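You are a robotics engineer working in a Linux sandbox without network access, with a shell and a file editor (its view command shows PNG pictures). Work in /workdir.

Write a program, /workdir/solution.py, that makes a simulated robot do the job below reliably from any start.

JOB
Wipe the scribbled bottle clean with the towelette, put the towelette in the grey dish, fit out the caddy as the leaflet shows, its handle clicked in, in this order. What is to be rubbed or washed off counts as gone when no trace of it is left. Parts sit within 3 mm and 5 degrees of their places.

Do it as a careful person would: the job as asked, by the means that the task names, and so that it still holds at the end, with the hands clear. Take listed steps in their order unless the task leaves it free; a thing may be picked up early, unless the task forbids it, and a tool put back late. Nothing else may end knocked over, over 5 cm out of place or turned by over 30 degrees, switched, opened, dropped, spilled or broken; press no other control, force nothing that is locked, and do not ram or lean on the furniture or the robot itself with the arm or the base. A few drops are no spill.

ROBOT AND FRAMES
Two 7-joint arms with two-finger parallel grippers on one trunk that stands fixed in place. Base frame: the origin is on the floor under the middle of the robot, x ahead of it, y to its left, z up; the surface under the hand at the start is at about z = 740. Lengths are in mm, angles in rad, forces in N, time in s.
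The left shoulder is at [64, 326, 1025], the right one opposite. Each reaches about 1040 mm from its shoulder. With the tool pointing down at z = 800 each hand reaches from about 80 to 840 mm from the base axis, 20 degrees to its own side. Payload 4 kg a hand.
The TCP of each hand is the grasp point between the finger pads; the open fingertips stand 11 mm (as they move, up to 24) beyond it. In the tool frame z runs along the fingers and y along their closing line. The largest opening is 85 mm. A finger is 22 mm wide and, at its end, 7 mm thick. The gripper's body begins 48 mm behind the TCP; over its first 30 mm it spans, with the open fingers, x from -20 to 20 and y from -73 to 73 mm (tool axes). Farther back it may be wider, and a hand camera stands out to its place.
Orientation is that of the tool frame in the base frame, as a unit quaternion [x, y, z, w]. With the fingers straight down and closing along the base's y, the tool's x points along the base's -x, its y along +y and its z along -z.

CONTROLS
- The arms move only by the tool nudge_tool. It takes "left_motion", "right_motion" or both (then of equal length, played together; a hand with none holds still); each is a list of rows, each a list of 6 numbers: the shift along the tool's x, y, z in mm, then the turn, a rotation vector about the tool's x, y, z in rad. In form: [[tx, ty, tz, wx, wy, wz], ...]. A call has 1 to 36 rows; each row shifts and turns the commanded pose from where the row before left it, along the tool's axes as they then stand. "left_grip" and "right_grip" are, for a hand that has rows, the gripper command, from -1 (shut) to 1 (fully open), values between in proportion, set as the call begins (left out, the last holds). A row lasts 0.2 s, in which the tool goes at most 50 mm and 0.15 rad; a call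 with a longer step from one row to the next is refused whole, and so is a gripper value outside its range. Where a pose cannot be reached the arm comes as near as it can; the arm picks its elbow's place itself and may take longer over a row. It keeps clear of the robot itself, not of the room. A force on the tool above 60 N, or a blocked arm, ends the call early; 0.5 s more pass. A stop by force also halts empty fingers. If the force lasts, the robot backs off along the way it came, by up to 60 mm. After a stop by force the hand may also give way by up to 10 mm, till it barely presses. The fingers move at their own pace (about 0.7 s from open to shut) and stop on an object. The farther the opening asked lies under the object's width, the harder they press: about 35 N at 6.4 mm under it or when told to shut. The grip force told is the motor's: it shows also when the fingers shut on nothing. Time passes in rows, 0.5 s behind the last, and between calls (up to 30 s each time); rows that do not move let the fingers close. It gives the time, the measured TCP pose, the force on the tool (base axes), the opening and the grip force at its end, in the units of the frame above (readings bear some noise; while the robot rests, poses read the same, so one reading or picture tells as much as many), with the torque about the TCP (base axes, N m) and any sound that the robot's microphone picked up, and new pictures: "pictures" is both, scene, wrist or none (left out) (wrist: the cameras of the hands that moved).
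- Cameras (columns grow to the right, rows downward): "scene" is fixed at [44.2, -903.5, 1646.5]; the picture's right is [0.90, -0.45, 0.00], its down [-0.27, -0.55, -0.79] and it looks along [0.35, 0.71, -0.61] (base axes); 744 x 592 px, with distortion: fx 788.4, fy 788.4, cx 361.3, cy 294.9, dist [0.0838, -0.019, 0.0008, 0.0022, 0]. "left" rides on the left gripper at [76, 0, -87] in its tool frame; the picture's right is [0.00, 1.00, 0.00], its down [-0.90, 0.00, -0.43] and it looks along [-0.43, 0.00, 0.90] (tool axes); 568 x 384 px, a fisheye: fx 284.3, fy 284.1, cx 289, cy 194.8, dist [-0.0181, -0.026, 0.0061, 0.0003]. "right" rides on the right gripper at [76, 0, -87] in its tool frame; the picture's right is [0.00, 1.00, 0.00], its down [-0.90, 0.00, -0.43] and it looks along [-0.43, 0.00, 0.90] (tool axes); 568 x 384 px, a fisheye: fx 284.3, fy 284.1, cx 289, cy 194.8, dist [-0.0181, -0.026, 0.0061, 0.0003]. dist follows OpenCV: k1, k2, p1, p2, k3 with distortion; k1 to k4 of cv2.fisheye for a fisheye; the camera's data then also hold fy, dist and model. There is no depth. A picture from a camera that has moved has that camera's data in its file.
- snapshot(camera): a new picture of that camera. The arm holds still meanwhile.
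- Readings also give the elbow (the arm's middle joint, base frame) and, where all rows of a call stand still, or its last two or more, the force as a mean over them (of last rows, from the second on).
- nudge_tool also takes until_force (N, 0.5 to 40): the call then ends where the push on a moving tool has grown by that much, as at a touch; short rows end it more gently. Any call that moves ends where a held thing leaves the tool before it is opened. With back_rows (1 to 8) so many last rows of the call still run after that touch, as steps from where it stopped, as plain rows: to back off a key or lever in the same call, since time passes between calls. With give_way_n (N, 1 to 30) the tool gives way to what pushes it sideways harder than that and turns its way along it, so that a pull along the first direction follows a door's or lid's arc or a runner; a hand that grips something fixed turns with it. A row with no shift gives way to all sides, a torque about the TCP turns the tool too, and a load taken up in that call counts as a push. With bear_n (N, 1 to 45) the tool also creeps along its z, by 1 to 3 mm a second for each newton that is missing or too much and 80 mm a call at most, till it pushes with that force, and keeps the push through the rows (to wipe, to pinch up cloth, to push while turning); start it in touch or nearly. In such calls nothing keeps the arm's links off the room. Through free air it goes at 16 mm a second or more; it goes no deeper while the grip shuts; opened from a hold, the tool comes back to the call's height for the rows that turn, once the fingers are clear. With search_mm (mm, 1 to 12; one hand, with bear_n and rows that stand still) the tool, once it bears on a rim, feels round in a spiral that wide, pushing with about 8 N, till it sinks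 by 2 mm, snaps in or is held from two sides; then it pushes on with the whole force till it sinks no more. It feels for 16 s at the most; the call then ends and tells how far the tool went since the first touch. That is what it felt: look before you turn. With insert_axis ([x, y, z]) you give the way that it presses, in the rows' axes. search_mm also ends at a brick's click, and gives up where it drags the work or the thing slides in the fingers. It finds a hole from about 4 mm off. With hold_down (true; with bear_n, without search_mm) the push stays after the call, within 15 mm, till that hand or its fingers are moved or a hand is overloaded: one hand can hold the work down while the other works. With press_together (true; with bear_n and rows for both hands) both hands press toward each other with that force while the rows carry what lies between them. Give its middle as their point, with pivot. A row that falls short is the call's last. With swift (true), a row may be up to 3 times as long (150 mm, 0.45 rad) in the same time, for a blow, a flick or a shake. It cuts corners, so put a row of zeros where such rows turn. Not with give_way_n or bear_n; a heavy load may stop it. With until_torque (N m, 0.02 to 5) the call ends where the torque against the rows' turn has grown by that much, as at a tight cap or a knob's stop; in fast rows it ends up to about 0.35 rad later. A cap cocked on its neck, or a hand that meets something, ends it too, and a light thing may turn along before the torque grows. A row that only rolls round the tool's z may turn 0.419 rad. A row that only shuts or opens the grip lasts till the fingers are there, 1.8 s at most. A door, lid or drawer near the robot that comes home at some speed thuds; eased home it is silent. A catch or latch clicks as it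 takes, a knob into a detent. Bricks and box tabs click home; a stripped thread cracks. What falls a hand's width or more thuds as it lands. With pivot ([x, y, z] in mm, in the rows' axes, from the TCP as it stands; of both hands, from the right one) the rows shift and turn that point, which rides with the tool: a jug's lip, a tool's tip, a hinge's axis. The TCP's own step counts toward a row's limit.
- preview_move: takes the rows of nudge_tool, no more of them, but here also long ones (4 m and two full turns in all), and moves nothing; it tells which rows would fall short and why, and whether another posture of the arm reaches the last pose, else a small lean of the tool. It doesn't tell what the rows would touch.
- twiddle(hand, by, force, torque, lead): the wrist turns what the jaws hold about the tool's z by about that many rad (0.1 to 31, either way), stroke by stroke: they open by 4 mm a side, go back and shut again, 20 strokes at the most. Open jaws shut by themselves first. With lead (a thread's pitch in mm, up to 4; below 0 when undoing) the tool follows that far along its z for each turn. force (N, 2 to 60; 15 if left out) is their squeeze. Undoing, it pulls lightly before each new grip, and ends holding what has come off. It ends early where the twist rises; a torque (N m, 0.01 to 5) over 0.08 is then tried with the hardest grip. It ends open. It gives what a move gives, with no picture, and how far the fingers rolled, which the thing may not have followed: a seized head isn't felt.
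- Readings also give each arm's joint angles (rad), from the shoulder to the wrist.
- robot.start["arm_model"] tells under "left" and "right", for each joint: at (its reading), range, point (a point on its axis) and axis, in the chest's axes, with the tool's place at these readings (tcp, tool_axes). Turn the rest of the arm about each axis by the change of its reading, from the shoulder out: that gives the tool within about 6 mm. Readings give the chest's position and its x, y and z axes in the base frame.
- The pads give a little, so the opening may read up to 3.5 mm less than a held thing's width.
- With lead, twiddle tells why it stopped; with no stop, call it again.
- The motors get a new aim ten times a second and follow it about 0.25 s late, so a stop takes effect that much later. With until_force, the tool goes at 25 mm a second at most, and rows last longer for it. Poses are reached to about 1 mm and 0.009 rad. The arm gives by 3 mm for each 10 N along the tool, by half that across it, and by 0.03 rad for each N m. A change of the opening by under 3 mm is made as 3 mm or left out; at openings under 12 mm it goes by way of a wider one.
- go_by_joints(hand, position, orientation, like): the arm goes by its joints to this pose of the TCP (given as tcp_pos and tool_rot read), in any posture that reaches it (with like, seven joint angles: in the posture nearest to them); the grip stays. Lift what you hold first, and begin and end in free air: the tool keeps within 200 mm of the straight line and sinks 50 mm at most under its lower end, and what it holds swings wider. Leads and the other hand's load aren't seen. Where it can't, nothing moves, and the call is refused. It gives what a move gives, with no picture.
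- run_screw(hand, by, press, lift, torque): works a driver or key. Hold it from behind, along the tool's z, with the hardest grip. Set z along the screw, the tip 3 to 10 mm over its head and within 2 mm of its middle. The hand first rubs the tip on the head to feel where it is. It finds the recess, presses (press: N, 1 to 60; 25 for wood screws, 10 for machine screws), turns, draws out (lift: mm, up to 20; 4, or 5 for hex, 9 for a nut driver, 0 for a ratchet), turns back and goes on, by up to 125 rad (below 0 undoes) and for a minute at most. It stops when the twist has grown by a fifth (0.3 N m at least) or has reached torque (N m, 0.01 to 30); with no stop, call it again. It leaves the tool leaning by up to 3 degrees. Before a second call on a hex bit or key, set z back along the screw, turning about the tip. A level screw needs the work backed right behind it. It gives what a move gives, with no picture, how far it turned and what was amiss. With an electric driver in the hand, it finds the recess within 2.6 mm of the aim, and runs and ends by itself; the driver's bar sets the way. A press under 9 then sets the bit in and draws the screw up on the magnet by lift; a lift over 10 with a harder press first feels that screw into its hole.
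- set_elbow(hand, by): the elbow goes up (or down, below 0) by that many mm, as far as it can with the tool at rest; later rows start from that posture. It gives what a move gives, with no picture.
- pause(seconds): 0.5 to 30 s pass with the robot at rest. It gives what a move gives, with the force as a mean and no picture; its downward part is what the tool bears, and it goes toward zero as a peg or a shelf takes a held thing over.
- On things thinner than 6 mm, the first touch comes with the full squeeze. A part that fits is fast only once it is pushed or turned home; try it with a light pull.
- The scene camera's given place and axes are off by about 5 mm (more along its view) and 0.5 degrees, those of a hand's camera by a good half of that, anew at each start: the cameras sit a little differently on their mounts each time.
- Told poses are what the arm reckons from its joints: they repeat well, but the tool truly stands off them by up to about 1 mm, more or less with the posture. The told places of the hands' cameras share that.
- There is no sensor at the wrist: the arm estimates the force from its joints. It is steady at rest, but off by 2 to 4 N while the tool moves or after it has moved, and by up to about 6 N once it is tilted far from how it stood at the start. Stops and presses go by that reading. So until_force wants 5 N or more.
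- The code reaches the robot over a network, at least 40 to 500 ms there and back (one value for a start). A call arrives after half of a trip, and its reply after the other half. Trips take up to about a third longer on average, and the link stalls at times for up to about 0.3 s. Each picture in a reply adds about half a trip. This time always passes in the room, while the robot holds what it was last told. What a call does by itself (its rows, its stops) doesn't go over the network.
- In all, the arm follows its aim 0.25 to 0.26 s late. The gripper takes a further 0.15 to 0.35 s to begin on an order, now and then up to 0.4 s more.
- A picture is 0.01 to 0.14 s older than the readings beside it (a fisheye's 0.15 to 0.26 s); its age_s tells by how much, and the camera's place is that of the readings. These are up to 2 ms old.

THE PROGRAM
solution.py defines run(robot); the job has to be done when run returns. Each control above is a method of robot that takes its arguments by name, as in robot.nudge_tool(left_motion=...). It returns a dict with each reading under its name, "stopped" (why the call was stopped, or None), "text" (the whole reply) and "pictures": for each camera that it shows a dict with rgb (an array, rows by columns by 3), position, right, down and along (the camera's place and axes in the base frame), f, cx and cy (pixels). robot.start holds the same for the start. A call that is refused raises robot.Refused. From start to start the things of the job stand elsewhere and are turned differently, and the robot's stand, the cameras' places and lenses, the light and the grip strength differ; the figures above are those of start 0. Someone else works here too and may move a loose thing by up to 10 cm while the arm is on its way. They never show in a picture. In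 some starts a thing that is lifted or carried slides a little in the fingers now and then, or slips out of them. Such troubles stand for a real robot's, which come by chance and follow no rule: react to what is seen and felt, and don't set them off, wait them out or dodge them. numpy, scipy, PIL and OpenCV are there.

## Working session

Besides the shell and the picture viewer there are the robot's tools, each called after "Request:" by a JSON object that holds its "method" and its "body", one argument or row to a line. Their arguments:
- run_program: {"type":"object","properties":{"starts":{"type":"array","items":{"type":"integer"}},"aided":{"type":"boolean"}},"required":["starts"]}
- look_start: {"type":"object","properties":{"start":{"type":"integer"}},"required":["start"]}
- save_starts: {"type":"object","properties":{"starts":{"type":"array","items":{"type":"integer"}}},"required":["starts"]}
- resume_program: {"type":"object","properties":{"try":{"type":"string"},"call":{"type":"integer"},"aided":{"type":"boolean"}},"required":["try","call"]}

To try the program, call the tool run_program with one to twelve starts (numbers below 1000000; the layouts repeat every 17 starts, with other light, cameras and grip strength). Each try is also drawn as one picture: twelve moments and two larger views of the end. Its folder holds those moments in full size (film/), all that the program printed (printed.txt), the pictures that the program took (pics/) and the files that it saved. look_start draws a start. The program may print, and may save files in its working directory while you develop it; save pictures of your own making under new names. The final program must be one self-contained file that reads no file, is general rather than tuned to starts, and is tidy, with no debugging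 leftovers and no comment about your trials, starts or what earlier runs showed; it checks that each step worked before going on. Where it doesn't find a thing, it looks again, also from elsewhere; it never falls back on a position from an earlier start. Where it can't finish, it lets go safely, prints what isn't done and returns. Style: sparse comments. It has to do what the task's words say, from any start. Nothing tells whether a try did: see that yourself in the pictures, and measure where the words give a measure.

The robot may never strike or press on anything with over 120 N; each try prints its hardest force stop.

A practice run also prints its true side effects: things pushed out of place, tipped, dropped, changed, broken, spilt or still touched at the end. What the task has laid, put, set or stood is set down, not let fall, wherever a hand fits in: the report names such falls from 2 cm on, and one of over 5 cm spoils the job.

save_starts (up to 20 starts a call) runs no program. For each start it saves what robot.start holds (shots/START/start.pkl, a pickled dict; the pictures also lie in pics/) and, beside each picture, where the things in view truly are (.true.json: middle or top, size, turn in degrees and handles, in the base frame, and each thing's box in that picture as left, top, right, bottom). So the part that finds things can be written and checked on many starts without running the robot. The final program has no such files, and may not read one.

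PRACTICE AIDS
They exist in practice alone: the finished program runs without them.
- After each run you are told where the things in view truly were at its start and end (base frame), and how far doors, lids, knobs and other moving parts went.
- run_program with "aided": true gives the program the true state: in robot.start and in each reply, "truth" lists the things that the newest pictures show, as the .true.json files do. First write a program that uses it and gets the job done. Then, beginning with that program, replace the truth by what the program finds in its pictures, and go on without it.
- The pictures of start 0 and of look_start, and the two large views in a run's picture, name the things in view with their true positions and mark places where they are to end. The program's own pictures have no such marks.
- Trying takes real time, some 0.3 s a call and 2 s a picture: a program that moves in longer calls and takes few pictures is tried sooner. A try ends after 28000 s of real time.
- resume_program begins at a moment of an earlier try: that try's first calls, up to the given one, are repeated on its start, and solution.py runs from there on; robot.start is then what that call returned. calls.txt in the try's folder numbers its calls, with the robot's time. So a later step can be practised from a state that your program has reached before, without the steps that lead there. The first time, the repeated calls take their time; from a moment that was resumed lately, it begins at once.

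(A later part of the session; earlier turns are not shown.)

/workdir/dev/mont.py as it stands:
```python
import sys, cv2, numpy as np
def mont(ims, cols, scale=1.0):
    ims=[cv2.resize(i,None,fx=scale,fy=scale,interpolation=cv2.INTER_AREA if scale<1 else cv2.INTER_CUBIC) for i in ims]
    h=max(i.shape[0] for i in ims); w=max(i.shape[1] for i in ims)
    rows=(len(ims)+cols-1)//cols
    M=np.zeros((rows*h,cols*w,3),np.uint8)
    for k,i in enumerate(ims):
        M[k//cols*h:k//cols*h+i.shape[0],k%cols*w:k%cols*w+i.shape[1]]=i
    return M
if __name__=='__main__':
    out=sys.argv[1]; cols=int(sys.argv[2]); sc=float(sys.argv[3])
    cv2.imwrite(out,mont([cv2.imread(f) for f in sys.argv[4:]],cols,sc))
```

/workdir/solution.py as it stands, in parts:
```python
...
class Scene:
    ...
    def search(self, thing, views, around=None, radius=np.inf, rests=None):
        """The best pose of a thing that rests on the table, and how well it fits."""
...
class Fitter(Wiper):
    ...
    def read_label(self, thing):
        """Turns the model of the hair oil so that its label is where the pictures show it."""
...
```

View /tmp/s188.png

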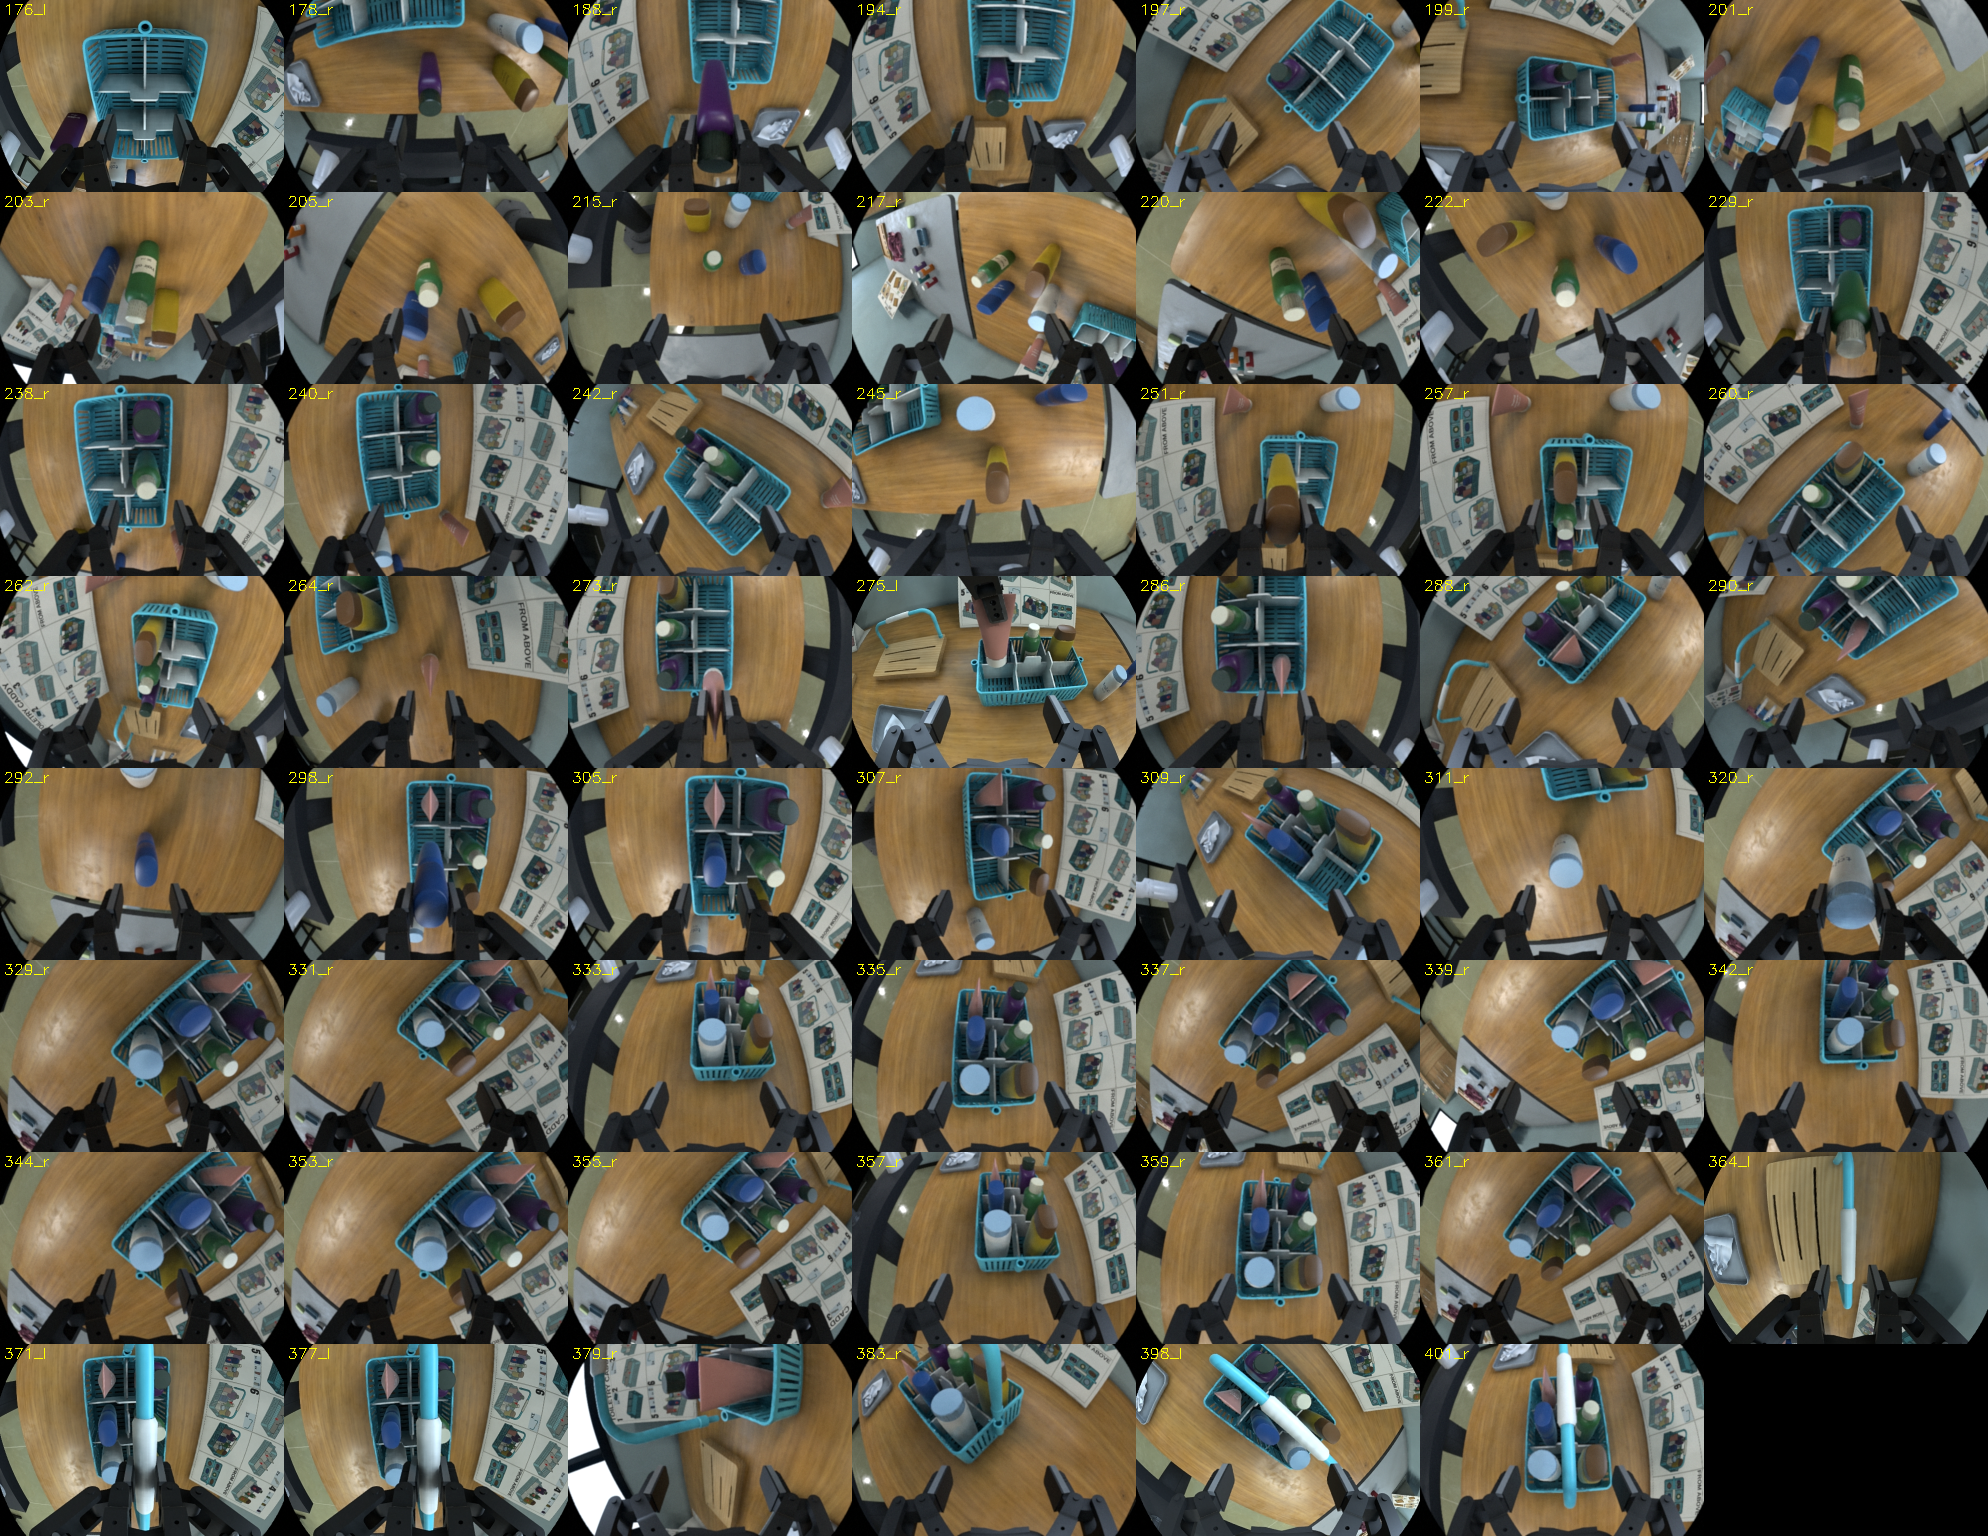

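View /tmp/s194.png

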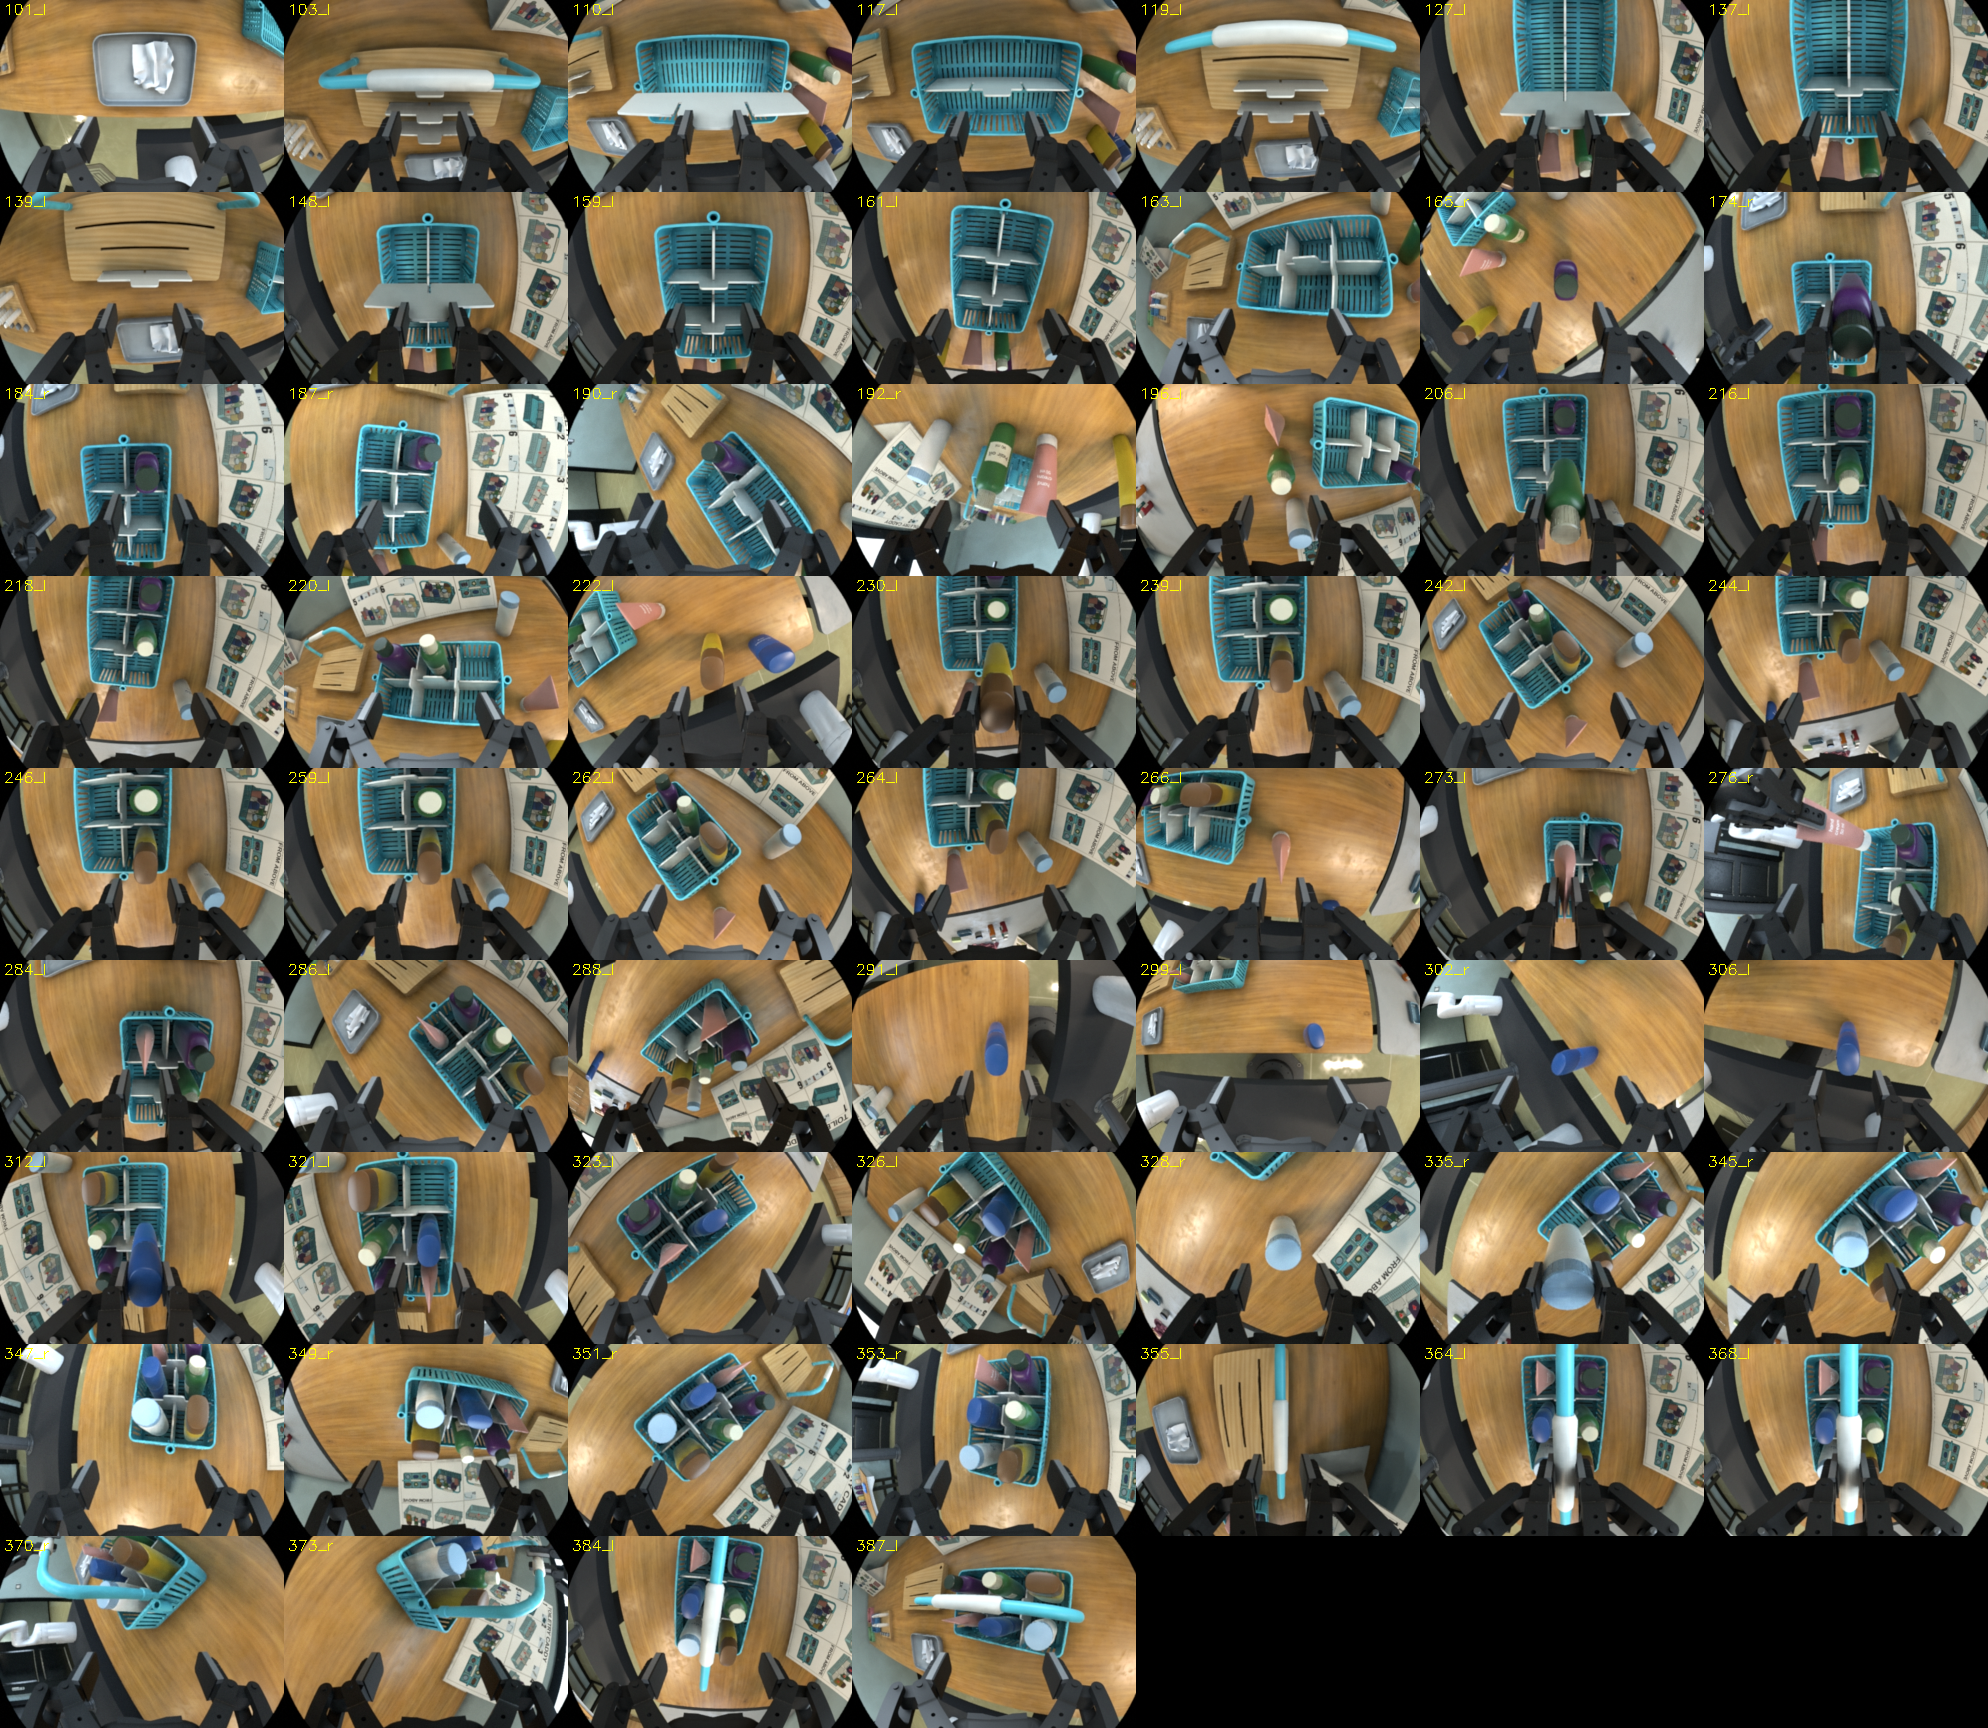

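```bash
cd /workdir && python3 - <<'E'
import cv2,numpy as np
T=[]
for n,c in (('203',(290,180)),('217',(285,150)),('220',(290,180)),('222',(290,190)),('229',(290,220)),('238',(290,190))):
    im=cv2.imread(f'runs/028_start188/pics/{n}_right.png'); im=cv2.getRectSubPix(im,(130,190),c); im=cv2.resize(np.clip(im*1.4,0,255).astype(np.uint8),None,fx=2.4,fy=2.4,interpolation=cv2.INTER_CUBIC); cv2.putText(im,n,(3,18),0,.7,(0,255,255),2); T.append(im)
cv2.imwrite('/tmp/188.png',np.hstack(T))
E
grep -h "read_label\|= -> .*ERR" runs/0[12]*/out.txt 2>/dev/null | grep -A1 read_label | grep ERR | sed 's/.*ERR//' | awk '{print $(NF-1)}' | sort -n | tr '\n' ' '; echo; sed -n 150,165p dev/src/20_things.py; grep -n "def peek" -A48 dev/src/40_cell.py; cat dev/lab.py | head -60
```

```text
-7.7 -6.2 -4.3 -3.3 -3.0 -2.8 -2.5 -2.3 -2.1 -1.8 -1.7 -1.7 -1.5 -1.4 -1.4 -1.3 -1.3 -1.2 -1.1 -1.1 -1.0 -0.9 -0.9 -0.8 -0.8 -0.8 -0.7 -0.7 -0.7 -0.6 -0.6 -0.5 -0.5 -0.5 -0.5 -0.4 -0.4 -0.3 -0.2 -0.2 -0.2 -0.2 -0.1 -0.1 -0.0 0.0 0.0 0.1 0.1 0.1 0.1 0.2 0.2 0.2 0.2 0.3 0.3 0.3 0.3 0.3 0.3 0.4 0.5 0.6 0.8 0.8 0.8 0.9 1.0 1.0 1.4 1.6 1.6 2.0 2.2 2.5 2.6 2.6 2.7 3.2 

def make_bottles():
    conditioner = bottle('conditioner bottle', [column(27, 16, 0, 106, 11), column(14, 14, 106, 132)], [
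        solid((0, 26, 15, PURPLE), (2, 27, 16, PURPLE), (95, 27, 16, PURPLE), (101, 25.8, 15.7, PURPLE),
              (105.5, 22.2, 15, PURPLE), (108, 16, 14, PURPLE), power=3.4),
        solid((108, 13.7, 13.7, DARK), (130, 13.7, 13.7, DARK), (132, 12.6, 12.6, DARK))])
    rings, colours = solid((0, 17.6, 17.6, GREEN), (2, 19, 19, GREEN), (39, 19, 19, GREEN), (73, 19, 19, GREEN),
                           (98, 19, 19, GREEN), (103, 17, 17, GREEN), (106, 11.5, 11.5, CREAM),
                           (128, 11.5, 11.5, CREAM))
    colours[3, 14:21] = CREAM
    oil = bottle('hair oil', [column(19, 19, 0, 104), column(11.5, 11.5, 104, 128)], [(rings, colours)], True)
    foam = bottle('bath foam', [column(28, 16, 0, 100, 11), column(25, 15, 100, 126, 11)], [
        solid((0, 27, 15, YELLOW), (2, 28, 16, YELLOW), (90, 28, 16, YELLOW), (100.5, 24.8, 13.8, BROWN),
              (124, 22.7, 13.7, BROWN), (126, 21.7, 13, BROWN), power=3)])
    tube = bottle('hand cream', [column(16.5, 16.5, 0, 20), column(21, 16, 20, 65), column(23.5, 10, 65, 95),
                                 column(25, 5, 95, 120)], [
98:    def peek(self, points, reach=260, heights=(1.45, 1.15, 0.85), toward=None, unlike=(), ignore=()):
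99-        """Brings a free camera to where it sees the points, if possible from a new side, and takes a picture."""
100-        points = np.atleast_2d(points)
101-        target, options = points.mean(0), []
102-        for height in heights:
103-            for side in np.arange(-math.pi, math.pi, math.pi / 8):
104-                level = heading(side + (toward or 0))
105-                way = math.cos(height) * level + math.sin(height) * UP
106-                eye = target + reach * way
107-                cost = 5 * self.hidden(eye, points, ignore) + (0 if toward is None else 2.5 * abs(side))
108-                for former in [unit(view.eye - target) for view in unlike]:
109-                    cost += 6 * max(way @ former - 0.6, 0) + 1.5 * (level @ unit(former * (1, 1, 0))) ** 2
110-                poses = np.array([aimed(eye, target, heading(a)) for a in np.arange(8) * math.pi / 4])
111-                for hand in self.hands:
112-                    if not hand.busy and hand.load in (None, self.bundle):
113-                        effort = np.linalg.norm(eye - hand.aim[:3, 3]) / 600 + (hand.load is not None)
114-                        rolls = posture(hand.shoulder, np.array([hand.aim, *poses]))[4]
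115-                        spins = np.abs(rolls[1:] - rolls[0])
116-                        options += [(cost + effort + 0.25 * spin + 3 * max(0.3 - slack, 0), hand, T)
117-                                    for T, spin, slack in zip(poses, spins, hand.slack(poses)) if slack > 0.04]
118-        tries = 0
119-        for _, hand, T in sorted(options, key=lambda option: option[0]):
120-            apart = 5.0 if hand.other.busy else None
121-            if hand.room(T[None], FULL_OPENING, hand.load, hand.grasp, apart=apart)[0] < 22:
122-                continue
123-            if not hand.other.busy and np.linalg.norm(hand.other.at[:2, 3] - target[:2]) < 250:
124-                hand.other.park()
125-            try:
126-                hand.travel(T, None if hand.load else FULL_OPENING)
127-            except NoWay:
128-                tries += 1
129-                if tries == 4:
130-                    break
131-            else:
132-                return self.look(hand)
133-        raise NoWay('no camera gets a view of the place')
134-
135-    def tour(self):
136-        """Pictures of the whole table from above."""
137-        views = []
138-        for hand in (self.right, self.left):
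139-            if hand.busy or hand.load not in (None, self.bundle):
140-                continue
141-            if not hand.other.busy:
142-                hand.other.park()
143-            for x, y, yaw in SURVEY[hand.side]:
144-                try:
145-                    hand.travel(hanging((x, y, 1085), math.radians(yaw)), None if hand.load else FULL_OPENING)
146-                except NoWay:
"""offline helpers: from lab import *"""
import sys, os, glob, pickle, time, types, math
sys.path.insert(0,'/workdir/dev')
import numpy as np, cv2
from logs import load, rgb
from mont import mont
np.set_printoptions(suppress=True, precision=2, linewidth=200)
for _f in sorted(glob.glob('/workdir/dev/src/*.py')):
    exec(compile(open(_f).read(), _f, 'exec'), globals())
NAMES={'scribbled bottle':'conditioner bottle','hair oil bottle':'hair oil','bath foam bottle':'bath foam','hand cream tube':'hand cream','deodorant stick':'deodorant','talc shaker':'talc','carrying handle':'handle','toiletry caddy':'caddy','grey dish':'dish','divider stand':'stand'}
SURVEYS=sorted(os.path.basename(p) for p in glob.glob('/workdir/runs/011_*'))+['006_start6','007_start5','007_start7']
def true_poses(r):
    out={}; k=0
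    for t in r.get('truth',[]):
        if 'centre' not in t: continue
        n=NAMES.get(t['name'],t['name'])
        if n=='short divider': n=('second','first')[k]+' '+n; k+=1
        if n=='towelette': out[n]=shift(*t['centre']); continue
        if 'foot_top_z' not in t or t.get('tilt',0)>3 and n!='leaflet': continue
        out[n]=upright(*t['centre'][:2],t['foot_top_z'][0],math.radians(t['yaw']))
    return out
class Stub:
    def __init__(s,log):
        s.robot=types.SimpleNamespace(start=log[0][2]); s.reply=dict(log[0][2]); s.left,s.right=Hand(s,'left'),Hand(s,'right')
def views_of(run,pick=lambda note:note.strip()=='survey'):
    log=load(run); c=Stub(log); cams={}; out=[]; truth={}
    for i,(n,kw,r,note) in enumerate(log):
        c.reply.update(r); truth.update(true_poses(r))
        if not pick(note): continue
        for side,p in r['pictures'].items():
            if side=='scene': continue
            rgb(p); p0=log[0][2]['pictures'][side]; rgb(p0); cams.setdefault(side,Camera(p0))
            b=[h.balls() for h in (c.left,c.right)]
            v=View(cams[side],p,r[side+'_tcp_pos'],(np.vstack([b[0][0],b[1][0]]),np.r_[b[0][1],b[1][1]]),len(out))
            v.truth=dict(truth); v.side=side; v.note=note; v.call=i; out.append(v)
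    return out
def draw(v,things,scale=2,col=(0,255,255),im=None):
    if im is None: im=cv2.resize(np.clip(v.rgb()*1.2,0,255).astype(np.uint8)[...,::-1],None,fx=scale,fy=scale,interpolation=cv2.INTER_CUBIC)
    for t in things:
        if t.pose is None or not t.parts: continue
        P=Sight(v,t,[o for o in things if o is not t]).edges(t.pose)[0]; u,w,ok=v.project(P)
        for a,b in zip(u[ok],w[ok]): cv2.circle(im,(int(((a+.5)*scale-.5)*8),int(((b+.5)*scale-.5)*8)),6,col,-1,cv2.LINE_AA,3)
    return im
def err(t,T,pose=None):
    D=inverse(T)@(t.pose if pose is None else pose)
    return np.r_[(t.pose if pose is None else pose)[:2,3]-T[:2,3],math.degrees(wrap(yaw_of(D),2*math.pi if t.name in('hair oil','stand','leaflet') else math.pi))*(t.name not in('talc','towelette'))]
_G={}; _RUNS={}
def snaps(run):
    if run not in _RUNS: _RUNS[run]=(load(run),*pickle.load(open(glob.glob('/workdir/runs/*'+run)[0]+'/snaps.pkl','rb')))
    return _RUNS[run]
def restore(run,label='',call=0,nth=0,grasps=False,keep=16):
    """the Job as it was at the first snapshot at/after call whose label starts so"""
    log,sn,shots=snaps(run); n,lab,S=[s for s in sn if s[0]>=call and s[1].startswith(label)][nth]
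    for p in log[0][2]['pictures'].values():
        if p['file']: rgb(p)
    J=Job(types.SimpleNamespace(start=log[0][2])); by={t.name:t for t in (*J.things,J.bundle)}; by[None]=None
    for e in log[:n]: J.reply.update(e[2])
    for t in J.things:
        t.pose,t.since,pl,t.doubted,t.front_known=S['things'][t.name]; t.play=globals().get(pl,STANDING)
    for t in J.order:
```

View /tmp/188.png

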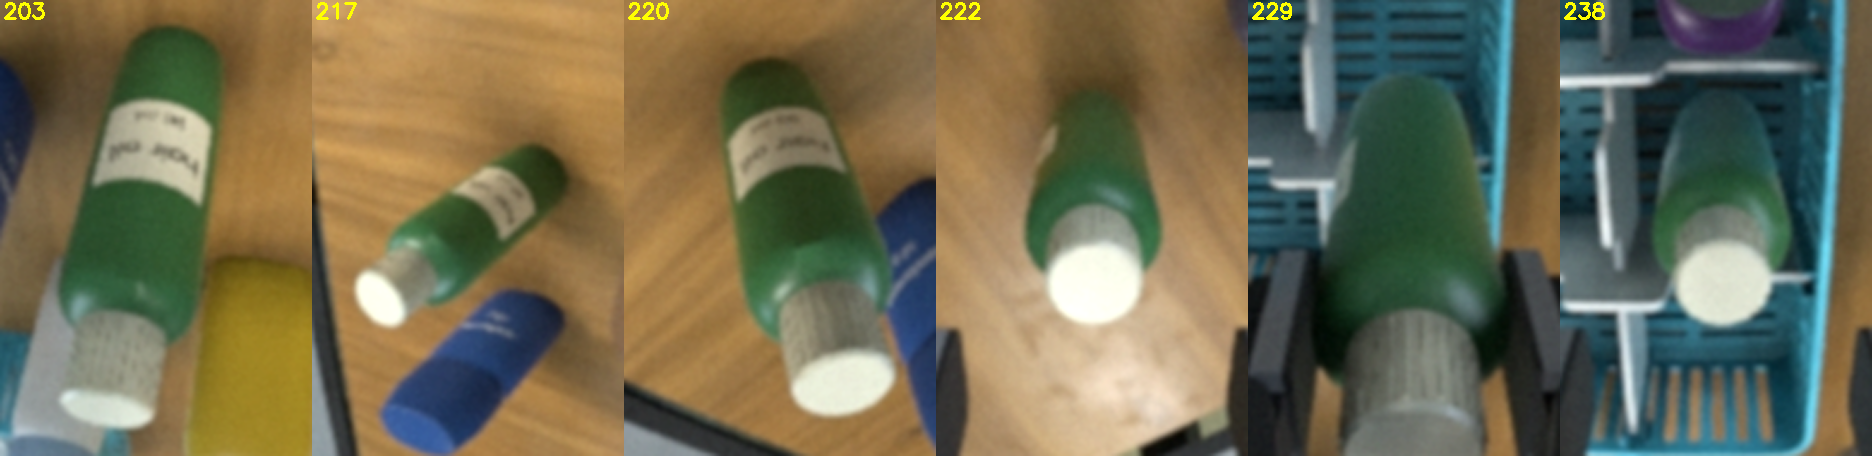

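```bash
cd /workdir; for f in runs/0[12]*/out.txt; do d=$(dirname $f); same=$(python3 - "$d" <<'E'
import sys,re
def body(p):
    s=open(p).read(); m=re.search(r'    def read_label.*?\n\n    def ',s,re.S); return m.group(0) if m else ''
try: print(int(body(sys.argv[1]+'/solution.py')==body('/workdir/solution.py')))
except Exception: print('?')
E
); awk '/read_label/{f=1} f&&/^ *= ->/{print; f=0}' $f | sed 's/.*ERR//' | awk -v d=$(basename $d) -v s=$same '{print s, d, $(NF-1)}'; done > /tmp/lab.txt; echo current:; awk '$1==1{print $3}' /tmp/lab.txt | sort -n | tr '\n' ' '; echo; echo large:; awk '$3>2.9||$3<-2.9' /tmp/lab.txt
```

```text
current:
-2.3 -1.7 -1.7 -1.5 -1.4 -1.4 -1.3 -1.3 -1.2 -1.1 -1.1 -1.0 -0.9 -0.8 -0.8 -0.8 -0.7 -0.7 -0.6 -0.6 -0.5 -0.5 -0.5 -0.5 -0.4 -0.4 -0.2 -0.2 -0.2 -0.2 -0.1 -0.1 0.0 0.0 0.1 0.1 0.1 0.1 0.2 0.2 0.2 0.3 0.3 0.3 0.3 0.5 0.6 0.8 0.8 0.8 0.9 1.0 1.0 1.6 2.0 2.2 
large:
0 013_start2 -7.7
0 014_start3 -3.3
0 014_start7 3.2
0 016_start11 -3.0
0 016_start14 -4.3
0 016_start9 -6.2
```

```bash
cd /workdir && cmp solution.py runs/028_start197/solution.py && echo "identical to the tested file"; head -30 solution.py; grep -n -i "open(\|pickle\|truth\|imwrite\|np.load\|TEST\|debug\|trial\|start [0-9]" solution.py; grep -n "print(" solution.py; python3 - <<'E'
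import ast,re
s=open('/workdir/solution.py').read(); t=ast.parse(s)
names={n.name for n in ast.walk(t) if isinstance(n,(ast.FunctionDef,ast.ClassDef))}|{x.id for n in t.body if isinstance(n,ast.Assign) for g in n.targets for x in ast.walk(g) if isinstance(x,ast.Name)}
print('unused:',[n for n in names if len(re.findall(r'\b'+n+r'\b',s))<2 and n not in('run','__init__')])
E
```

```text
identical to the tested file
"""Wipes the scribbled bottle, puts the towelette away and fits out the toiletry caddy."""
import contextlib
import copy
import functools
import itertools
import math

import cv2
import numpy as np
from scipy import ndimage
from scipy.sparse.csgraph import dijkstra
from scipy.spatial import ConvexHull, KDTree
from scipy.spatial.transform import Rotation

TABLE = 740.0
UP = np.array([0.0, 0.0, 1.0])
DOWN = np.diag([-1.0, 1.0, -1.0, 1.0])


class Trouble(Exception):
    """A step did not work; it may be tried again."""


class NoWay(Trouble):
    """There is no free way for an arm."""


class GiveUp(Exception):
    """The job cannot be finished."""

3008:                print(f'Trying again: {trouble}')
3054:            print(f'Not done: {"; ".join(step[0] for step in steps)} ({reason}).')
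3056:            print('The job is done.')
3061:                print(f'The hands are not clear yet: {trouble}')
unused: []
```

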